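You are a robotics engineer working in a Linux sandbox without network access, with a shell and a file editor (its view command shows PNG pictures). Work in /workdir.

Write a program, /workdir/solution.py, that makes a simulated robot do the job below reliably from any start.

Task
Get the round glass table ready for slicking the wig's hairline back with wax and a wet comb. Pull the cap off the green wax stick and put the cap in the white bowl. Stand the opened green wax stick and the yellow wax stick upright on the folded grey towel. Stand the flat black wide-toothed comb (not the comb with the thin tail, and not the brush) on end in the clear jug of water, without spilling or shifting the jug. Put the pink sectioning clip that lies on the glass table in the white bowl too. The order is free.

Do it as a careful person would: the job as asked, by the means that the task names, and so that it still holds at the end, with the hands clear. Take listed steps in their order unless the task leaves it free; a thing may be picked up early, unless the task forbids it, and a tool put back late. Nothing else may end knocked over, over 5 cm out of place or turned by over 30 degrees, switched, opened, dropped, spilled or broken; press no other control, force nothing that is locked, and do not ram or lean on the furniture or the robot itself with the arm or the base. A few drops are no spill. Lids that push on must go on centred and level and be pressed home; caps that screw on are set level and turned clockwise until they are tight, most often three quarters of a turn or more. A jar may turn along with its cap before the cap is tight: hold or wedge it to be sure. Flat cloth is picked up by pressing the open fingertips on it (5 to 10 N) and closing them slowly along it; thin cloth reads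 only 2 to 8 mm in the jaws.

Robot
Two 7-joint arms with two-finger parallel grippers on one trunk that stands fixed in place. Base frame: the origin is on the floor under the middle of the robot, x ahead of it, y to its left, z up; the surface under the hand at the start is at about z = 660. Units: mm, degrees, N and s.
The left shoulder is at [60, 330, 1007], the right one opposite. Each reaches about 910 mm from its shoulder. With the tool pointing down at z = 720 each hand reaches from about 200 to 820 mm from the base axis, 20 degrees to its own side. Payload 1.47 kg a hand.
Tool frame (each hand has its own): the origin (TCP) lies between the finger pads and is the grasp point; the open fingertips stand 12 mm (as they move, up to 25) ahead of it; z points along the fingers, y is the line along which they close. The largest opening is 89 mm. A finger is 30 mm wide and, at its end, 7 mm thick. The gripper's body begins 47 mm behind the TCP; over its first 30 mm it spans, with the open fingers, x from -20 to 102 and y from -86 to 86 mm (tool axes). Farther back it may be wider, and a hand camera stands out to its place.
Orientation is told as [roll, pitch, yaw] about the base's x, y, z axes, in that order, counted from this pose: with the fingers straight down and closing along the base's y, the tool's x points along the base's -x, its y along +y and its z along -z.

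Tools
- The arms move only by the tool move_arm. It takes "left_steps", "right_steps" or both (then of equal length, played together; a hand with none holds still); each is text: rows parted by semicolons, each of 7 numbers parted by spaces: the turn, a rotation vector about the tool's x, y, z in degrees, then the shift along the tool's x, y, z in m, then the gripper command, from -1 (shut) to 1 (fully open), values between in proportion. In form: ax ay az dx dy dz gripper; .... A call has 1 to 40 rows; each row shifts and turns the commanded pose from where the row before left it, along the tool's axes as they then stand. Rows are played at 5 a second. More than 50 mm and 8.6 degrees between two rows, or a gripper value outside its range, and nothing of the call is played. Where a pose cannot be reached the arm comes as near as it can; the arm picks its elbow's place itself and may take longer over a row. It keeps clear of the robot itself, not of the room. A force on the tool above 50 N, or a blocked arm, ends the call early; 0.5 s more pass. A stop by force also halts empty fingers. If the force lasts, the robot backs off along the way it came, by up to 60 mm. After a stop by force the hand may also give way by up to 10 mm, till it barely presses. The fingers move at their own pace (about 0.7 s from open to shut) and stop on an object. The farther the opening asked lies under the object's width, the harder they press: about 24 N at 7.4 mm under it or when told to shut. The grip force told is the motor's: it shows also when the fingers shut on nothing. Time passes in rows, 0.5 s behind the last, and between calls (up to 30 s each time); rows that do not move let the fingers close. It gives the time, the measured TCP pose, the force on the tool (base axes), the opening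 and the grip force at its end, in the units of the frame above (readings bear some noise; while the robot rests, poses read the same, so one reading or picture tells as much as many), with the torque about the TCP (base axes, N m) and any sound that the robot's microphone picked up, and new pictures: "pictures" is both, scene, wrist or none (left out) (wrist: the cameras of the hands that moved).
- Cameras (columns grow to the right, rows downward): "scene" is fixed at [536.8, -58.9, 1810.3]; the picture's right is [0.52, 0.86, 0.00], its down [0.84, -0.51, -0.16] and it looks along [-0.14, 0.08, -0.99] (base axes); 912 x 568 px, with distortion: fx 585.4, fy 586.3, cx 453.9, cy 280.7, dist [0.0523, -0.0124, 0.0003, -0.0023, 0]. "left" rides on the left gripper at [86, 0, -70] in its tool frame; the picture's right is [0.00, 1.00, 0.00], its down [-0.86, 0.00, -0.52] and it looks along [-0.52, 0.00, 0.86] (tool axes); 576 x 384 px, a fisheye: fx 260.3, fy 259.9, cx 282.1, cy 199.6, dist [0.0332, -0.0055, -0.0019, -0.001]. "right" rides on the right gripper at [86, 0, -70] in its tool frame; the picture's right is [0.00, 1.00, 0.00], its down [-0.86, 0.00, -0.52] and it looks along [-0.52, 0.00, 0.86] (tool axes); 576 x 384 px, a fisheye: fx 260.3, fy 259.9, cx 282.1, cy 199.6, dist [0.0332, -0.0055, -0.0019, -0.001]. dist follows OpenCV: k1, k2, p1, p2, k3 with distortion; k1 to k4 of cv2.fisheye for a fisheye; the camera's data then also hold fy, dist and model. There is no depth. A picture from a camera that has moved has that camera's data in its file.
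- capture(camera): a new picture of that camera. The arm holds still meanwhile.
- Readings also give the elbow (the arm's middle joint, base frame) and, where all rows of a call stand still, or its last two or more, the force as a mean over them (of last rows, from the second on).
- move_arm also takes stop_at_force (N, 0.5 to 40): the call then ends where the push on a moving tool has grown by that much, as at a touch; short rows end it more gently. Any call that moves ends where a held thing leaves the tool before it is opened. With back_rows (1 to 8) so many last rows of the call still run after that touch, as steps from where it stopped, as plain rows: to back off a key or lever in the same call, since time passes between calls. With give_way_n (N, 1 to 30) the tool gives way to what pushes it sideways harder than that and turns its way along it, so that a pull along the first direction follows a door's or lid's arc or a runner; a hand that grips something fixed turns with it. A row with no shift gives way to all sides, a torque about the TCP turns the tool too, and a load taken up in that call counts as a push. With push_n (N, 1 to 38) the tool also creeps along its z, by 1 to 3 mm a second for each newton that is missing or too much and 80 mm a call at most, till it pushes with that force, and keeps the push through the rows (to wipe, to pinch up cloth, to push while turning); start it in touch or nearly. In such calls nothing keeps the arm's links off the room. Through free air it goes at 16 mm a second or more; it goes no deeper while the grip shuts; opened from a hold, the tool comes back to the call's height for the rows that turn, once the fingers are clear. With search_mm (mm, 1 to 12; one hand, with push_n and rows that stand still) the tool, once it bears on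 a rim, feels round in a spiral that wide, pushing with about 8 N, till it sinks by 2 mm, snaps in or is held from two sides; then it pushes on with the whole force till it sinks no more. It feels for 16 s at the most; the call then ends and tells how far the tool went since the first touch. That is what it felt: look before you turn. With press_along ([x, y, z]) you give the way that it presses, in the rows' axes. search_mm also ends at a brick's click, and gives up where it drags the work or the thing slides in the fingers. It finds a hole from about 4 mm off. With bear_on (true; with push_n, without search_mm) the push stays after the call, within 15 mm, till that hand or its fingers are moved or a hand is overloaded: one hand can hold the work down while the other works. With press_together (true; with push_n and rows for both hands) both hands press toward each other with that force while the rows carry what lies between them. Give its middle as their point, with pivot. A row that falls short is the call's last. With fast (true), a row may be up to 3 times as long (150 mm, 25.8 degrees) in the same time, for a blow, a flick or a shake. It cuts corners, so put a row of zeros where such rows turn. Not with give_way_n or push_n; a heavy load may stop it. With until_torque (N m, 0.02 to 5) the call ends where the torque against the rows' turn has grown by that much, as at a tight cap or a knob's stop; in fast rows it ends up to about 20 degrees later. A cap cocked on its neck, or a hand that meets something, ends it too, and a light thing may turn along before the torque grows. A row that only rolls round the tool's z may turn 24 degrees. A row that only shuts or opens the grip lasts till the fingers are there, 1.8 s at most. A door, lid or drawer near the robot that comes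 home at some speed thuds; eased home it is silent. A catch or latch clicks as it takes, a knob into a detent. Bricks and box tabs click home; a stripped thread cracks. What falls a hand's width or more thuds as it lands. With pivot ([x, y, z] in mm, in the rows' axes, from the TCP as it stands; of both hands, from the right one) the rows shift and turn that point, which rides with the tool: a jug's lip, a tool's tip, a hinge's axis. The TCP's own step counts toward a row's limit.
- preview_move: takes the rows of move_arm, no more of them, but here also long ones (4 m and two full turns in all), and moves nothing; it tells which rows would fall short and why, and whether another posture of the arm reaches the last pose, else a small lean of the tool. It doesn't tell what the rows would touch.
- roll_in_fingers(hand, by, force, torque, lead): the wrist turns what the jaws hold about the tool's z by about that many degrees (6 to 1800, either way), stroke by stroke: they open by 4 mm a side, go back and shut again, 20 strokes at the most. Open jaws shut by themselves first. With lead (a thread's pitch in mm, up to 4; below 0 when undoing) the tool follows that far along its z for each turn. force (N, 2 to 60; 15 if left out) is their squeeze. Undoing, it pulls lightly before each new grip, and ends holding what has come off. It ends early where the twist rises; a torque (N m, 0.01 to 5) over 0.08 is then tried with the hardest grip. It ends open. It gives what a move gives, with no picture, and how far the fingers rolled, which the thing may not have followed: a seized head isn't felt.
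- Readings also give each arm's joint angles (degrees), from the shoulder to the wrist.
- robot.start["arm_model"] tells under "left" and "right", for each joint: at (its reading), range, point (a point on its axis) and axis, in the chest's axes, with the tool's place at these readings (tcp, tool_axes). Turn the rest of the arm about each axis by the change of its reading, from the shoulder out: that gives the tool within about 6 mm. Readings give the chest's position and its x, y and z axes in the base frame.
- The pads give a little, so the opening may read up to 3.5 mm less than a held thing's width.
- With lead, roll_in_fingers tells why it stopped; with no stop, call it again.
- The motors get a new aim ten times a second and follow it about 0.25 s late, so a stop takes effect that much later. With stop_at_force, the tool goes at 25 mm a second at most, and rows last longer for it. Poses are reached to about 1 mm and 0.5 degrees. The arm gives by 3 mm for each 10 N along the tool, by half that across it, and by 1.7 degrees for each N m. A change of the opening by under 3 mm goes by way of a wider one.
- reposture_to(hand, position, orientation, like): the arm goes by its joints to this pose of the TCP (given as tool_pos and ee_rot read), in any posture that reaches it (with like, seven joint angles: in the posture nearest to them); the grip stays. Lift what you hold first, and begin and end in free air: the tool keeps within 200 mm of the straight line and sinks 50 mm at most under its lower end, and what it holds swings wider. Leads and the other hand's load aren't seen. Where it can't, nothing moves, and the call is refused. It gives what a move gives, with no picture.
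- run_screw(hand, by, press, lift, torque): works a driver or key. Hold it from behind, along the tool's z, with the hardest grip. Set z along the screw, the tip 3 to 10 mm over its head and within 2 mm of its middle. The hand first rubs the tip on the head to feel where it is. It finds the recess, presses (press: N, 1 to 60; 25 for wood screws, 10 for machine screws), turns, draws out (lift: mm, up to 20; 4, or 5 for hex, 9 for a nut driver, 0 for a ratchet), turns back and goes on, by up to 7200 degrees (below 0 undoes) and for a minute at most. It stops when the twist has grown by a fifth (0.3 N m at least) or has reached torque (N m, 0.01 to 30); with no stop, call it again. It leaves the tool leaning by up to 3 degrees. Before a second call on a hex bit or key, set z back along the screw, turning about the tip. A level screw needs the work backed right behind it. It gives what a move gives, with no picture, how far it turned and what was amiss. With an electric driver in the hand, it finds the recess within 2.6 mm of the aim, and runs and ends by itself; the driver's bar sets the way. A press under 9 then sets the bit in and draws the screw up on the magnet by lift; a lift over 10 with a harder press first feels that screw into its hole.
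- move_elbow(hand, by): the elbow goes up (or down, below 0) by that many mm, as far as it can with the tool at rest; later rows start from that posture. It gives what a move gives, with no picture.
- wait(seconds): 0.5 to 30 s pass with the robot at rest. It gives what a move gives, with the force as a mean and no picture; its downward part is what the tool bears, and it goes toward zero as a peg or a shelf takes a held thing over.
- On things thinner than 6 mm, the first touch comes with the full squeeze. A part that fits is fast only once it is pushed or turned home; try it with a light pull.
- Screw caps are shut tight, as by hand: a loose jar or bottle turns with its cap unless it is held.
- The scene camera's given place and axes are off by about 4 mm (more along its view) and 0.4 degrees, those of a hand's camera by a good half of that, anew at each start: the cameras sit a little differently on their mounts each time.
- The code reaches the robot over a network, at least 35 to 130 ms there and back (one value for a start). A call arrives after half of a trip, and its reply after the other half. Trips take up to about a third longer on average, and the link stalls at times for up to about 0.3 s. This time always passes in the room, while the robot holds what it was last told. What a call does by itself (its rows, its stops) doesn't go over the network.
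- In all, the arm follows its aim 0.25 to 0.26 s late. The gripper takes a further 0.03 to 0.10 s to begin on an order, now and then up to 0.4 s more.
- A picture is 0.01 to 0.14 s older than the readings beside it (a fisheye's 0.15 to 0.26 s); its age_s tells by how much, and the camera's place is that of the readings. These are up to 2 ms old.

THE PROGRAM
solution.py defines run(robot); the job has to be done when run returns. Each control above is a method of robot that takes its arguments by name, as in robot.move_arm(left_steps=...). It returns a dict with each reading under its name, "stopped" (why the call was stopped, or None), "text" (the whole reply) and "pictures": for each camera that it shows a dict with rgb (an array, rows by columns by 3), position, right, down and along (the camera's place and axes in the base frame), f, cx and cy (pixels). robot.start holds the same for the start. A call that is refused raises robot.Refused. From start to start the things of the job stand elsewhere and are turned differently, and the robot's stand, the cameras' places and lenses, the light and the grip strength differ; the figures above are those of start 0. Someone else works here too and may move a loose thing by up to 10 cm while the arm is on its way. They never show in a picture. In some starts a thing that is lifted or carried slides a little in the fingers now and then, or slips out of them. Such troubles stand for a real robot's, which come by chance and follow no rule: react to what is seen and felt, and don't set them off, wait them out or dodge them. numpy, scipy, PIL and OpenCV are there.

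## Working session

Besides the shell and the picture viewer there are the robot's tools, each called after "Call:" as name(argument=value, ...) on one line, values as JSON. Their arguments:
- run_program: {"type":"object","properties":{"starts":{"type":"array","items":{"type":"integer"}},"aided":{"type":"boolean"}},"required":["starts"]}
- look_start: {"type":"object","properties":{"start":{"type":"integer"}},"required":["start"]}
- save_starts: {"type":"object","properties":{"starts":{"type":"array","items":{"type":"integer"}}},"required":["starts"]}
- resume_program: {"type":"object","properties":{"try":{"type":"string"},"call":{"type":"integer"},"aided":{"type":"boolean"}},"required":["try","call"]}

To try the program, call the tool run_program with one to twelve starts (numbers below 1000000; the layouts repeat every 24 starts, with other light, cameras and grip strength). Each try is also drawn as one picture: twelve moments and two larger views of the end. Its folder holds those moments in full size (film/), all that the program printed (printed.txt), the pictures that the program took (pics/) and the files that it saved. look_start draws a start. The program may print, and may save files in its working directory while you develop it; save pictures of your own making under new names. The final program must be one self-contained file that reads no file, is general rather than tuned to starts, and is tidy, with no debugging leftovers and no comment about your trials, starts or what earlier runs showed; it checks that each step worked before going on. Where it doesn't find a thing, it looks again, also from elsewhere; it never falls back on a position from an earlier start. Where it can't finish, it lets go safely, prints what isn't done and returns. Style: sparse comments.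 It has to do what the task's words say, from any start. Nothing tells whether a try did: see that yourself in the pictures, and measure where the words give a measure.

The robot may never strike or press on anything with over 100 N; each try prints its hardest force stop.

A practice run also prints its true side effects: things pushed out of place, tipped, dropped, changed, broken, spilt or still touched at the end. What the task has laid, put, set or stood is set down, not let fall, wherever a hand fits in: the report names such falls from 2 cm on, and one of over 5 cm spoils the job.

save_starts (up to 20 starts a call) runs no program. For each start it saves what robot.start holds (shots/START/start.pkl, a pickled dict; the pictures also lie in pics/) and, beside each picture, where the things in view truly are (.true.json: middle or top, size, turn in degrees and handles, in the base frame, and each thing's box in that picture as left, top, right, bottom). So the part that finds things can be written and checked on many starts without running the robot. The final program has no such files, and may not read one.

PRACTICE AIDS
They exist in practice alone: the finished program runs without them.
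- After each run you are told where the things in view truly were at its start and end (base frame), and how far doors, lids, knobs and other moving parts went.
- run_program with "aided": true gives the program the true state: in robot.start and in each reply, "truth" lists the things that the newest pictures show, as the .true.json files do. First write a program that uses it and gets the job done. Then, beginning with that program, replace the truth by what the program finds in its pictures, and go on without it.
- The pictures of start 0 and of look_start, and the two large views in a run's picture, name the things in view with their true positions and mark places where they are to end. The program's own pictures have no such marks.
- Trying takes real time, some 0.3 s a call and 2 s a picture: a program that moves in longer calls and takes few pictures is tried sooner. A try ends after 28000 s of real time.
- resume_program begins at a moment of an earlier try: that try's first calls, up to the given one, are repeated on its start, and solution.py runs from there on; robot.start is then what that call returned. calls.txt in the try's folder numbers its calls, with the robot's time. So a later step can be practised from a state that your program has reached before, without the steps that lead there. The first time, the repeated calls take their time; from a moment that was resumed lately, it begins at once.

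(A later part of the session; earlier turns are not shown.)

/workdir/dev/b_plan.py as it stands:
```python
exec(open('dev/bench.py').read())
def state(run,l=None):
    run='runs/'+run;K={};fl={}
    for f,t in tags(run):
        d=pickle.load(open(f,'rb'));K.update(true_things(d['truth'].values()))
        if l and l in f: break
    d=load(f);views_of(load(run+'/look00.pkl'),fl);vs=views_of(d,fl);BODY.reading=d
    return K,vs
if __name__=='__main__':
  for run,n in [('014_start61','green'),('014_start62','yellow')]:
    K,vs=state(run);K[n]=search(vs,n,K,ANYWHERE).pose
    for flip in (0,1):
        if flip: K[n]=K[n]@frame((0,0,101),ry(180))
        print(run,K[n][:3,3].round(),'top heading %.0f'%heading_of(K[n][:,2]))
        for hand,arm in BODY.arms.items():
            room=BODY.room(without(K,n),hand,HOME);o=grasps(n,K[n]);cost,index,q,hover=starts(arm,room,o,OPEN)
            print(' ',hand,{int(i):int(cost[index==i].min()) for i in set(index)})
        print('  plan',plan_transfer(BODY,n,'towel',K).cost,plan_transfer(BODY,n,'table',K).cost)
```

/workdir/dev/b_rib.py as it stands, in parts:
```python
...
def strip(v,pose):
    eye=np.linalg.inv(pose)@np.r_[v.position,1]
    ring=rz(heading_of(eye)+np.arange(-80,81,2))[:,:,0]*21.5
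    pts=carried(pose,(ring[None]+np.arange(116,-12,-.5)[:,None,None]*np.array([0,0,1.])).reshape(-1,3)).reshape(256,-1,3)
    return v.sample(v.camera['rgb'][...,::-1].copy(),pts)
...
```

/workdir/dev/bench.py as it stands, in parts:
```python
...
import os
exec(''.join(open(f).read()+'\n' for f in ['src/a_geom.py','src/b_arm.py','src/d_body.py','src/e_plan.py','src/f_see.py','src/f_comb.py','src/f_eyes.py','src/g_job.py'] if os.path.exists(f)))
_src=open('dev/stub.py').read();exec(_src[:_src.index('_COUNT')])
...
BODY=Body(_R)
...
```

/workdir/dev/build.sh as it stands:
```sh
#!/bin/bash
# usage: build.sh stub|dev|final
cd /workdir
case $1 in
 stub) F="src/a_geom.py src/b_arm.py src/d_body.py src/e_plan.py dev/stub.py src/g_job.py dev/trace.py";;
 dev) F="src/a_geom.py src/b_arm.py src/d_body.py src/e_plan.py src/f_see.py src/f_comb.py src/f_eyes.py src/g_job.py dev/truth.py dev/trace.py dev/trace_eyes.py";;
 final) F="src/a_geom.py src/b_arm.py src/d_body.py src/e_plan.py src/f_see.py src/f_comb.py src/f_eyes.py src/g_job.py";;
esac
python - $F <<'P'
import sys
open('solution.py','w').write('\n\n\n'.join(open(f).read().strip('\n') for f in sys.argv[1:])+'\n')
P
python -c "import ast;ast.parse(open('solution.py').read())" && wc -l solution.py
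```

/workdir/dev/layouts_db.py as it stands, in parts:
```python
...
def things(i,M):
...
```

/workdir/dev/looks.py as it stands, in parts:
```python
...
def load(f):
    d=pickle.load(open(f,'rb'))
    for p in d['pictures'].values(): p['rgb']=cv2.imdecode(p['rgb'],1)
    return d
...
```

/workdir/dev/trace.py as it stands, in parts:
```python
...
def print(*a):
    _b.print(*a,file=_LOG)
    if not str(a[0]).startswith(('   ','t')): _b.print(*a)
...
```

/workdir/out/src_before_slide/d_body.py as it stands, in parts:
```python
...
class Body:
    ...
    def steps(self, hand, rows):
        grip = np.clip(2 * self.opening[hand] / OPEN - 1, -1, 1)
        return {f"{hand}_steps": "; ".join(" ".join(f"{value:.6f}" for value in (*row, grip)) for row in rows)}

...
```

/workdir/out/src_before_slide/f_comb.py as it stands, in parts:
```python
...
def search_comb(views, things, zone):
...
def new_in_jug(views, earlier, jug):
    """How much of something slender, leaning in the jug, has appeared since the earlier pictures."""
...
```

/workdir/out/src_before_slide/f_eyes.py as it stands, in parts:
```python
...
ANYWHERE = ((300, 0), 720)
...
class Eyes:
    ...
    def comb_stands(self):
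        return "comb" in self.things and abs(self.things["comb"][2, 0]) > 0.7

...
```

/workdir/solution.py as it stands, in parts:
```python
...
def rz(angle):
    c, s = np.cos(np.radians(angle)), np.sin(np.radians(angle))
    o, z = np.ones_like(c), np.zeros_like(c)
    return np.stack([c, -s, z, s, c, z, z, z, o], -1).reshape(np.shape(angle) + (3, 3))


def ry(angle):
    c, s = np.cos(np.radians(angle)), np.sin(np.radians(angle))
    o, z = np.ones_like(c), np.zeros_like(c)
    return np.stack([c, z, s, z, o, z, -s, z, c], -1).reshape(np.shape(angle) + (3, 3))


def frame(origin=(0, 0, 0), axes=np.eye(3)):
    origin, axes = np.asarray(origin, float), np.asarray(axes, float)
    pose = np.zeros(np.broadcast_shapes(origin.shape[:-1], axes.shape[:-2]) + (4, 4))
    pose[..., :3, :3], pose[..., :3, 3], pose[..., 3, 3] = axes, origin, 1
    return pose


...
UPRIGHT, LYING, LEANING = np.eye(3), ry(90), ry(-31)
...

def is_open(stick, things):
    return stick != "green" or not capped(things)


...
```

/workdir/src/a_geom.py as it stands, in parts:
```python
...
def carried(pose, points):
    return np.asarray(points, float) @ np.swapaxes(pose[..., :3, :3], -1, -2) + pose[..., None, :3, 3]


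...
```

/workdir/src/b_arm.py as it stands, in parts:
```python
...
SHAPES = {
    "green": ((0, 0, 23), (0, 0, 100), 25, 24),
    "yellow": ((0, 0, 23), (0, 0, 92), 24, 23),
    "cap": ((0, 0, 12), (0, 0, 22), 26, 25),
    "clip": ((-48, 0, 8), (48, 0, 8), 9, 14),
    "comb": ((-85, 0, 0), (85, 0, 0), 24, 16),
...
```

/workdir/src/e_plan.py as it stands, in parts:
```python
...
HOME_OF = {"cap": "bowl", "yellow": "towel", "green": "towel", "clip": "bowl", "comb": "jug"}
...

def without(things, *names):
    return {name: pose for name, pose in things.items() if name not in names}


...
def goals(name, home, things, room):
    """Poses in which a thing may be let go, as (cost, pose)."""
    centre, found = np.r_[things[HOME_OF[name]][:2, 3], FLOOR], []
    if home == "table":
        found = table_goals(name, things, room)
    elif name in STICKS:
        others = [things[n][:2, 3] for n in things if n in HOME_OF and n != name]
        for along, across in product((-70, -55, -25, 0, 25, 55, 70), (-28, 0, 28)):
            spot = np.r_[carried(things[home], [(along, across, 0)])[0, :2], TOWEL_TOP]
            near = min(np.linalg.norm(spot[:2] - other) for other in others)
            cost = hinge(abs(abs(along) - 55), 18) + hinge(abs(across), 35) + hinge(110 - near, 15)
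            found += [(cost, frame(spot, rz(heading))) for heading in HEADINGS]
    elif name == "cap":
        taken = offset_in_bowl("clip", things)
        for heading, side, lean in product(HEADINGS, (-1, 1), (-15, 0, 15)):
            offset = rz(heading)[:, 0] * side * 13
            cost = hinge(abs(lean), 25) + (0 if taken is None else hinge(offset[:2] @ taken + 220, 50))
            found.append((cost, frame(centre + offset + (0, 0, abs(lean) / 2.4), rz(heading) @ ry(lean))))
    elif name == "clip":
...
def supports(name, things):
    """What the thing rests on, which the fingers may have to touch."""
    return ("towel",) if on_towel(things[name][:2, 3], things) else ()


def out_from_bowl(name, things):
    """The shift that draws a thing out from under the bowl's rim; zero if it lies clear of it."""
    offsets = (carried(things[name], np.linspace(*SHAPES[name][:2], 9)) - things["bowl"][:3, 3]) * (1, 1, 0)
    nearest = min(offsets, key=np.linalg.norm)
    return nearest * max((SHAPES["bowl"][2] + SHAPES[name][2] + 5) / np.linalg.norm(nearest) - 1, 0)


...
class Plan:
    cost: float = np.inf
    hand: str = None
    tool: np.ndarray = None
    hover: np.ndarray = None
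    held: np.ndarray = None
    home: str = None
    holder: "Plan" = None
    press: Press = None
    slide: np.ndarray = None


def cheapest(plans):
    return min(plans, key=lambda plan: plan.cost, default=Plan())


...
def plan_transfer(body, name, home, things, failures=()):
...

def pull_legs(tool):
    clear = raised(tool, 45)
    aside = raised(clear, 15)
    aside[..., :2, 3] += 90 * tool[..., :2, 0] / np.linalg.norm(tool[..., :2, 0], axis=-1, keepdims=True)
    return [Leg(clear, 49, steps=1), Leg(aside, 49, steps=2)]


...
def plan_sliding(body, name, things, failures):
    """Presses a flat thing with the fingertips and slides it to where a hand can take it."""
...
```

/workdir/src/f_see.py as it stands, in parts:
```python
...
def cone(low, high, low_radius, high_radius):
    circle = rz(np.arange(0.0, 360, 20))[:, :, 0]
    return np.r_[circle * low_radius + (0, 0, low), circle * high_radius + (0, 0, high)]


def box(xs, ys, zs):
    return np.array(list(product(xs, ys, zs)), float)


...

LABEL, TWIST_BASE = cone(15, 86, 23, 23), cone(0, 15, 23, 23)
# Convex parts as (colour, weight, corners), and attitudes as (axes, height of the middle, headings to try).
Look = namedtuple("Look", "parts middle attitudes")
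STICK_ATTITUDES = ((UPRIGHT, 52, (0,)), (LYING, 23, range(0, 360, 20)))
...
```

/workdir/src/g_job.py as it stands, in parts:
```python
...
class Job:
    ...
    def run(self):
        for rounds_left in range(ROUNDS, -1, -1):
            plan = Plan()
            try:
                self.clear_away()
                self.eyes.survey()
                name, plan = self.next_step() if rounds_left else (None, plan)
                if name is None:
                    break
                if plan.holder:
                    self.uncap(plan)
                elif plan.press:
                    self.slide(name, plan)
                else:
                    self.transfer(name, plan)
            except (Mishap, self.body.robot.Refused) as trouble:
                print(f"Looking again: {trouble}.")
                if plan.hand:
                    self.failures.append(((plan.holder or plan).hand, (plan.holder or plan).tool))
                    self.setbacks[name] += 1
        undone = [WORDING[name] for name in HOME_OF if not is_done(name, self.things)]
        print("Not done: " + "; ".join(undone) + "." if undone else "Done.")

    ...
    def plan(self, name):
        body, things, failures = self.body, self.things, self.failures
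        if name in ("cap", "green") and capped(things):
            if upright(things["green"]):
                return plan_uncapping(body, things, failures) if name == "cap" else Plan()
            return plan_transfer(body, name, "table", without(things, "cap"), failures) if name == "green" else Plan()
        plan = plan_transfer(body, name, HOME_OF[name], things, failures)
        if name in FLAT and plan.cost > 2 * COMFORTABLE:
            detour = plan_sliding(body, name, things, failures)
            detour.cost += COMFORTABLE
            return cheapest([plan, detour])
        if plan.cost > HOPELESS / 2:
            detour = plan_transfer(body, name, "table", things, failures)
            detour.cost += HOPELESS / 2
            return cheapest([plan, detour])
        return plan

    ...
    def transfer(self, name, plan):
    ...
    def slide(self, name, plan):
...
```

```bash
cd /workdir; cp -r src out/src_before_clear; python - <<'E'
p='src/e_plan.py';s=open(p).read()
s=s.replace('''        others = [things[n][:2, 3] for n in things if n in HOME_OF and n != name]
        for along''','''        others = np.concatenate([outline_of(n, things[n]) for n in things.keys() - {name, "towel"}])[:, :2]
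        for along''')
s=s.replace('''            near = min(np.linalg.norm(spot[:2] - other) for other in others)
''','''            near = np.linalg.norm(others - spot[:2], axis=1).min()
''')
print(s.count('outline_of'))
E
grep -n "others\b" src/e_plan.py; grep -n "DROP comb" -A14 runs/032_start156/log.txt | grep -E "look|STEP" | head -3; grep -E " 3(5|6|7)[0-9]\.[0-9] s" runs/032_start156/calls.txt | head -30 | tr '\n' ';'
```

```text
1
119:        others = [things[n][:2, 3] for n in things if n in HOME_OF and n != name]
122:            near = min(np.linalg.norm(spot[:2] - other) for other in others)
147-   look32 survey t355 cpu59 shift [-2.  2.  0.]
157-t355 STEP comb left cost 16.7 slide0
158-   look33 left comb - t374 cpu69 shift [-2.  2.  0.]
224 350.3 s move_arm;225 353.1 s reposture_to;226 355.0 s reposture_to;227 355.1 s capture;228 355.3 s capture;229 355.5 s capture;230 367.8 s move_arm;231 370.3 s reposture_to;232 372.8 s reposture_to;233 372.9 s preview_move;234 373.0 s preview_move;235 374.2 s move_arm;236 374.3 s capture;237 376.3 s move_arm;238 376.4 s capture;239 378.3 s move_arm;240 378.4 s capture;241 379.8 s move_arm;
```

```bash
cd /workdir; python - <<'E'
p='src/e_plan.py';s=open(p).read()
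s=s.replace('''        others = [things[n][:2, 3] for n in things if n in HOME_OF and n != name]
''','''        others = np.concatenate([along_axis(n, things[n]) for n in things if n in HOME_OF and n != name])
''')
s=s.replace('''            near = min(np.linalg.norm(spot[:2] - other) for other in others)
''','''            near = np.linalg.norm((others - spot)[:, :2], axis=1).min()
''')
s=s.replace('''def without(things, *names):''','''def along_axis(name, pose):
    return carried(pose, np.linspace(*SHAPES[name][:2], 9))


def without(things, *names):''')
s=s.replace('''    offsets = (carried(things[name], np.linspace(*SHAPES[name][:2], 9)) - things["bowl"][:3, 3]) * (1, 1, 0)
''','''    offsets = (along_axis(name, things[name]) - things["bowl"][:3, 3]) * (1, 1, 0)
''')
s=s.replace('''    slide: np.ndarray = None

''','''    slide: np.ndarray = None
    obstacle: str = None

''')
s=s.replace('''def pull_legs(tool):''','''def plan_clearing(body, name, things, failures):
    """Puts a stick aside that stands in the way to a thing."""
    plans = []
    for stick in (stick for stick in STICKS if stick in things):
        plan = plan_transfer(body, stick, "table", things, failures)
        plan.cost += plan_transfer(body, name, HOME_OF[name], without(things, stick), failures).cost
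        plan.obstacle = stick
        plans.append(plan)
    return cheapest(plans)


def pull_legs(tool):''')
open(p,'w').write(s)
p='src/g_job.py';s=open(p).read()
s=s.replace('''                    self.slide(name, plan)
                else:''','''                    self.slide(name, plan)
                elif plan.obstacle:
                    self.setbacks[plan.obstacle] += 5
                    self.transfer(plan.obstacle, plan)
                else:''')
s=s.replace('''            detour = plan_sliding(body, name, things, failures)
''','''            detour = (plan_clearing if supports(name, things) else plan_sliding)(body, name, things, failures)
''')
open(p,'w').write(s)
E
cat > /tmp/t.py <<'E'
exec(open('dev/b_plan.py').read().split("if __name__")[0])
K,vs=state('032_start156','look32')
K['comb']=search_comb(vs,K,ANYWHERE).pose
print(plan_transfer(BODY,'comb','jug',K).cost)
for st in STICKS: print(st,plan_transfer(BODY,st,'table',K).cost,plan_transfer(BODY,'comb','jug',without(K,st)).cost)
print(plan_transfer(BODY,'comb','jug',without(K,*STICKS)).cost)
E
python /tmp/t.py; dev/build.sh dev
```

```text
inf
green 0.3114628591192294 6.937210278465053
yellow 0.5087763007965742 inf
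5.20782733230705
1761 solution.py
```

Call:
resume_program(try="032_start156", call=226, aided=true)

```text
start 156: the program ran to its end; ended at 571 s after 136 calls; force stops 0; side effects: none; picture: runs/033_start156/film.png
truly, at the start (base frame, mm): green hair wax stick middle [467.0, -113.0, 718.0], turned 45.0 degrees; tint bowl middle [366.0, -38.0, 689.0], turned -48.0 degrees; folded hand towel middle [688.0, 242.0, 687.0], turned 134.0 degrees; yellow hair wax stick middle [565.0, -322.0, 718.0], turned 23.0 degrees; wide-tooth comb middle [477.0, 352.0, 663.0], turned -106.0 degrees; water jug middle [876.0, -5.0, 717.0], turned 70.0 degrees; sectioning clip middle [490.0, -246.0, 665.0], turned -137.0 degrees; wax stick cap middle [467.0, -113.0, 766.0], turned 45.0 degrees; yellow stick wax middle [565.0, -322.0, 760.0], slid to 8.0 (shut 0.0, open 8.0); pink clip jaw middle [491.0, -245.0, 672.0], turned to -0.0 degrees (shut 0.0, open 28.0); green wax stick twist base middle [467.0, -113.0, 666.0], turned to -0.0 degrees (shut 0.0, open 540.0); yellow wax stick twist base middle [565.0, -322.0, 666.0], turned to 540.0 degrees (shut 0.0, open 540.0); foam mousse pump middle [744.0, 388.0, 821.0], slid to -0.0 (shut 0.0, open 13.0)
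truly, at the end (base frame, mm): green hair wax stick middle [651.0, 284.0, 774.0], turned 114.0 degrees; tint bowl middle [361.0, -34.0, 689.0], turned -41.0 degrees; folded hand towel middle [688.0, 242.0, 687.0], turned 134.0 degrees; yellow hair wax stick middle [730.0, 202.0, 774.0], turned 68.0 degrees; wide-tooth comb middle [846.0, -19.0, 756.0], turned 8.0 degrees; water jug middle [876.0, -5.0, 717.0], turned 70.0 degrees; sectioning clip middle [346.0, -42.0, 698.0], turned -36.0 degrees
truly, parts that move: yellow stick wax slides from 0 (shut) to 8 (open) mm: 8 at the start, 8 to 8 on the way, 8 at the end; pink clip jaw turns from 0 (shut) to 28 (open) degrees: -0 at the start, -0 to -0 on the way, -0 at the end; green wax stick twist base turns from 0 (shut) to 540 (open) degrees: -0 at the start, -0 to 0.4 on the way, 0 at the end; yellow wax stick twist base turns from 0 (shut) to 540 (open) degrees: 540 at the start, 540 to 540 on the way, 540 at the end; foam mousse pump slides from 0 (shut) to 13 (open) mm: -0 at the start, -0 to -0 on the way, -0 at the end
Done.
```

```bash
cd /workdir; grep -E "STEP|Looking|touch|gap" runs/033_start156/log.txt | cut -c1-160; python - <<'E'
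import pickle,glob
for f in sorted(glob.glob('runs/033_start156/look*.pkl'))[:1]:
    t=pickle.load(open(f,'rb'))['truth'];print(t['wide-tooth comb']['centre'])
E
```

```text
t353 STEP clip right cost 0.0 bowl
   t382 r [ 449. -160.  684.] gap 42.5 touch 
   t401 r [339. -36. 740.] gap 14.6 touch 
t412 STEP comb left cost 14.6 table
   t453 l [532.   2. 740.] gap 45.4 touch 
t466 STEP comb left cost 9.9 jug
   t490 l [698. 287. 740.] gap 49.8 touch 
   t514 l [806. -20. 832.] gap 25.1 touch 
t526 STEP green left cost 0.0 towel
   t559 l [652. 286. 799.] gap 45.3 touch 
[683.0, 219.0, 718.0]
```

```bash
cd /workdir; dev/build.sh final; python - <<'E'
import ast,re,collections
s=open('solution.py').read();t=ast.parse(s)
words=collections.Counter(re.findall(r'[A-Za-z_]\w*',s))
for n in ast.walk(t):
    if isinstance(n,(ast.FunctionDef,ast.ClassDef)) and words[n.name]<2: print('unused def',n.name)
    if isinstance(n,ast.Name) and isinstance(n.ctx,ast.Store) and words[n.id]<2: print('unused name',n.id,n.lineno)
    if isinstance(n,ast.Attribute) and isinstance(n.ctx,ast.Store) and words[n.attr]<2: print('unused attr',n.attr)
    if isinstance(n,ast.FunctionDef):
        used={x.id for x in ast.walk(n) if isinstance(x,ast.Name) and isinstance(x.ctx,ast.Load)}
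        for a in n.args.args:
            if a.arg not in used and a.arg!='self': print('unused arg',n.name,a.arg)
        for x in ast.walk(n):
            if isinstance(x,ast.Name) and isinstance(x.ctx,ast.Store) and x.id not in used and x.id!='_': print('unused local',n.name,x.id)
print(max(map(len,s.split('\n'))),[i+1 for i,l in enumerate(s.split('\n')) if len(l)>122])
print([l.strip() for l in s.split('\n') if 'print(' in l or 'open(' in l.replace('is_open(','') or 'truth' in l])
print([l.strip() for l in s.split('\n') if '#' in l and '----' not in l])
E
```

```text
1652 solution.py
125 [382, 953, 1349]
['print(f"Looking again: {trouble}.")', 'print("Not done: " + "; ".join(undone) + "." if undone else "Done.")']
["# Each thing's long axis in its own frame, its radius round that axis and its height above it.", '# Flat things are pinched at a spot of their outline, or pressed with the fingertips and slid.', '# Convex parts as (colour, weight, corners), and attitudes as (axes, height of the middle, headings to try).', '# A clip on its side is an open V, which fits the outline only loosely.', '# The comb may look darker or lighter than the floor, so it is told by its edges and by the pitch of its teeth.']
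```

```bash
cd /workdir; awk 'length>120{print FILENAME":"FNR": "$0}' src/*.py
```

```text
src/d_body.py:55:         return np.c_[Rotation.from_matrix(changes[:, :3, :3]).as_rotvec(degrees=True), changes[:, :3, 3] / 1000].tolist()
src/d_body.py:65:         return not any("fall short" in self.robot.preview_move(**self.steps(hand, rows))["text"] for rows in (first, whole))
src/f_comb.py:84:     leanings = np.array([frame(jug[:3, 3], rz(heading)) @ frame((foot, 0, 4), ry(np.degrees(np.arctan2(rim - foot, 111))))
src/f_eyes.py:138:         if self.comb_stands() and "jug" in self.things and new_in_jug(views, self.empty_jug_views, self.things["jug"]) < 0.5:
src/f_see.py:127:     "towel": Look([("grey", 1, np.r_[box((-112, -40, 40, 112), (-80, 0, 80), [53]), box((-116, 0, 116), (-84, 84), [20])])],
```

```bash
cd /workdir; python - <<'E'
def sub(p,a,b):
    s=open(p).read();assert a in s,(p,a);open(p,'w').write(s.replace(a,b))
sub('src/d_body.py','''        return np.c_[Rotation.from_matrix(changes[:, :3, :3]).as_rotvec(degrees=True), changes[:, :3, 3] / 1000].tolist()
''','''        turns = Rotation.from_matrix(changes[:, :3, :3]).as_rotvec(degrees=True)
        return np.c_[turns, changes[:, :3, 3] / 1000].tolist()
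''')
sub('src/d_body.py','''        return not any("fall short" in self.robot.preview_move(**self.steps(hand, rows))["text"] for rows in (first, whole))
''','''        previews = (self.robot.preview_move(**self.steps(hand, rows)) for rows in (first, whole))
        return not any("fall short" in preview["text"] for preview in previews)
''')
sub('src/f_comb.py','''    leanings = np.array([frame(jug[:3, 3], rz(heading)) @ frame((foot, 0, 4), ry(np.degrees(np.arctan2(rim - foot, 111))))
                         for heading, foot, rim in product(range(0, 360, 8), (-28, -10, 8, 24), (20, 32, 44))])
''','''    leanings = np.array([
        frame(jug[:3, 3], rz(heading)) @ frame((foot, 0, 4), ry(np.degrees(np.arctan2(rim - foot, 111))))
        for heading, foot, rim in product(range(0, 360, 8), (-28, -10, 8, 24), (20, 32, 44))])
''')
sub('src/f_eyes.py','''        if self.comb_stands() and "jug" in self.things and new_in_jug(views, self.empty_jug_views, self.things["jug"]) < 0.5:
''','''        jug = self.things.get("jug")
        if self.comb_stands() and jug is not None and new_in_jug(views, self.empty_jug_views, jug) < 0.5:
''')
sub('src/f_see.py','''    "towel": Look([("grey", 1, np.r_[box((-112, -40, 40, 112), (-80, 0, 80), [53]), box((-116, 0, 116), (-84, 84), [20])])],
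                  30, [(UPRIGHT, 30, range(0, 180, 15))]),
''','''    "towel": Look([("grey", 1, FOLDED)], 30, [(UPRIGHT, 30, range(0, 180, 15))]),
''')
sub('src/f_see.py','''LABEL, TWIST_BASE = cone(15, 86, 23, 23), cone(0, 15, 23, 23)
''','''LABEL, TWIST_BASE = cone(15, 86, 23, 23), cone(0, 15, 23, 23)
FOLDED = np.r_[box((-112, -40, 40, 112), (-80, 0, 80), [53]), box((-116, 0, 116), (-84, 84), [20])]
''')
E
dev/build.sh final; awk 'length>120' solution.py | wc -l; md5sum solution.py
```

```text
1656 solution.py
0
6f7822390021bc1c0dc8327f858b779e  solution.py
```

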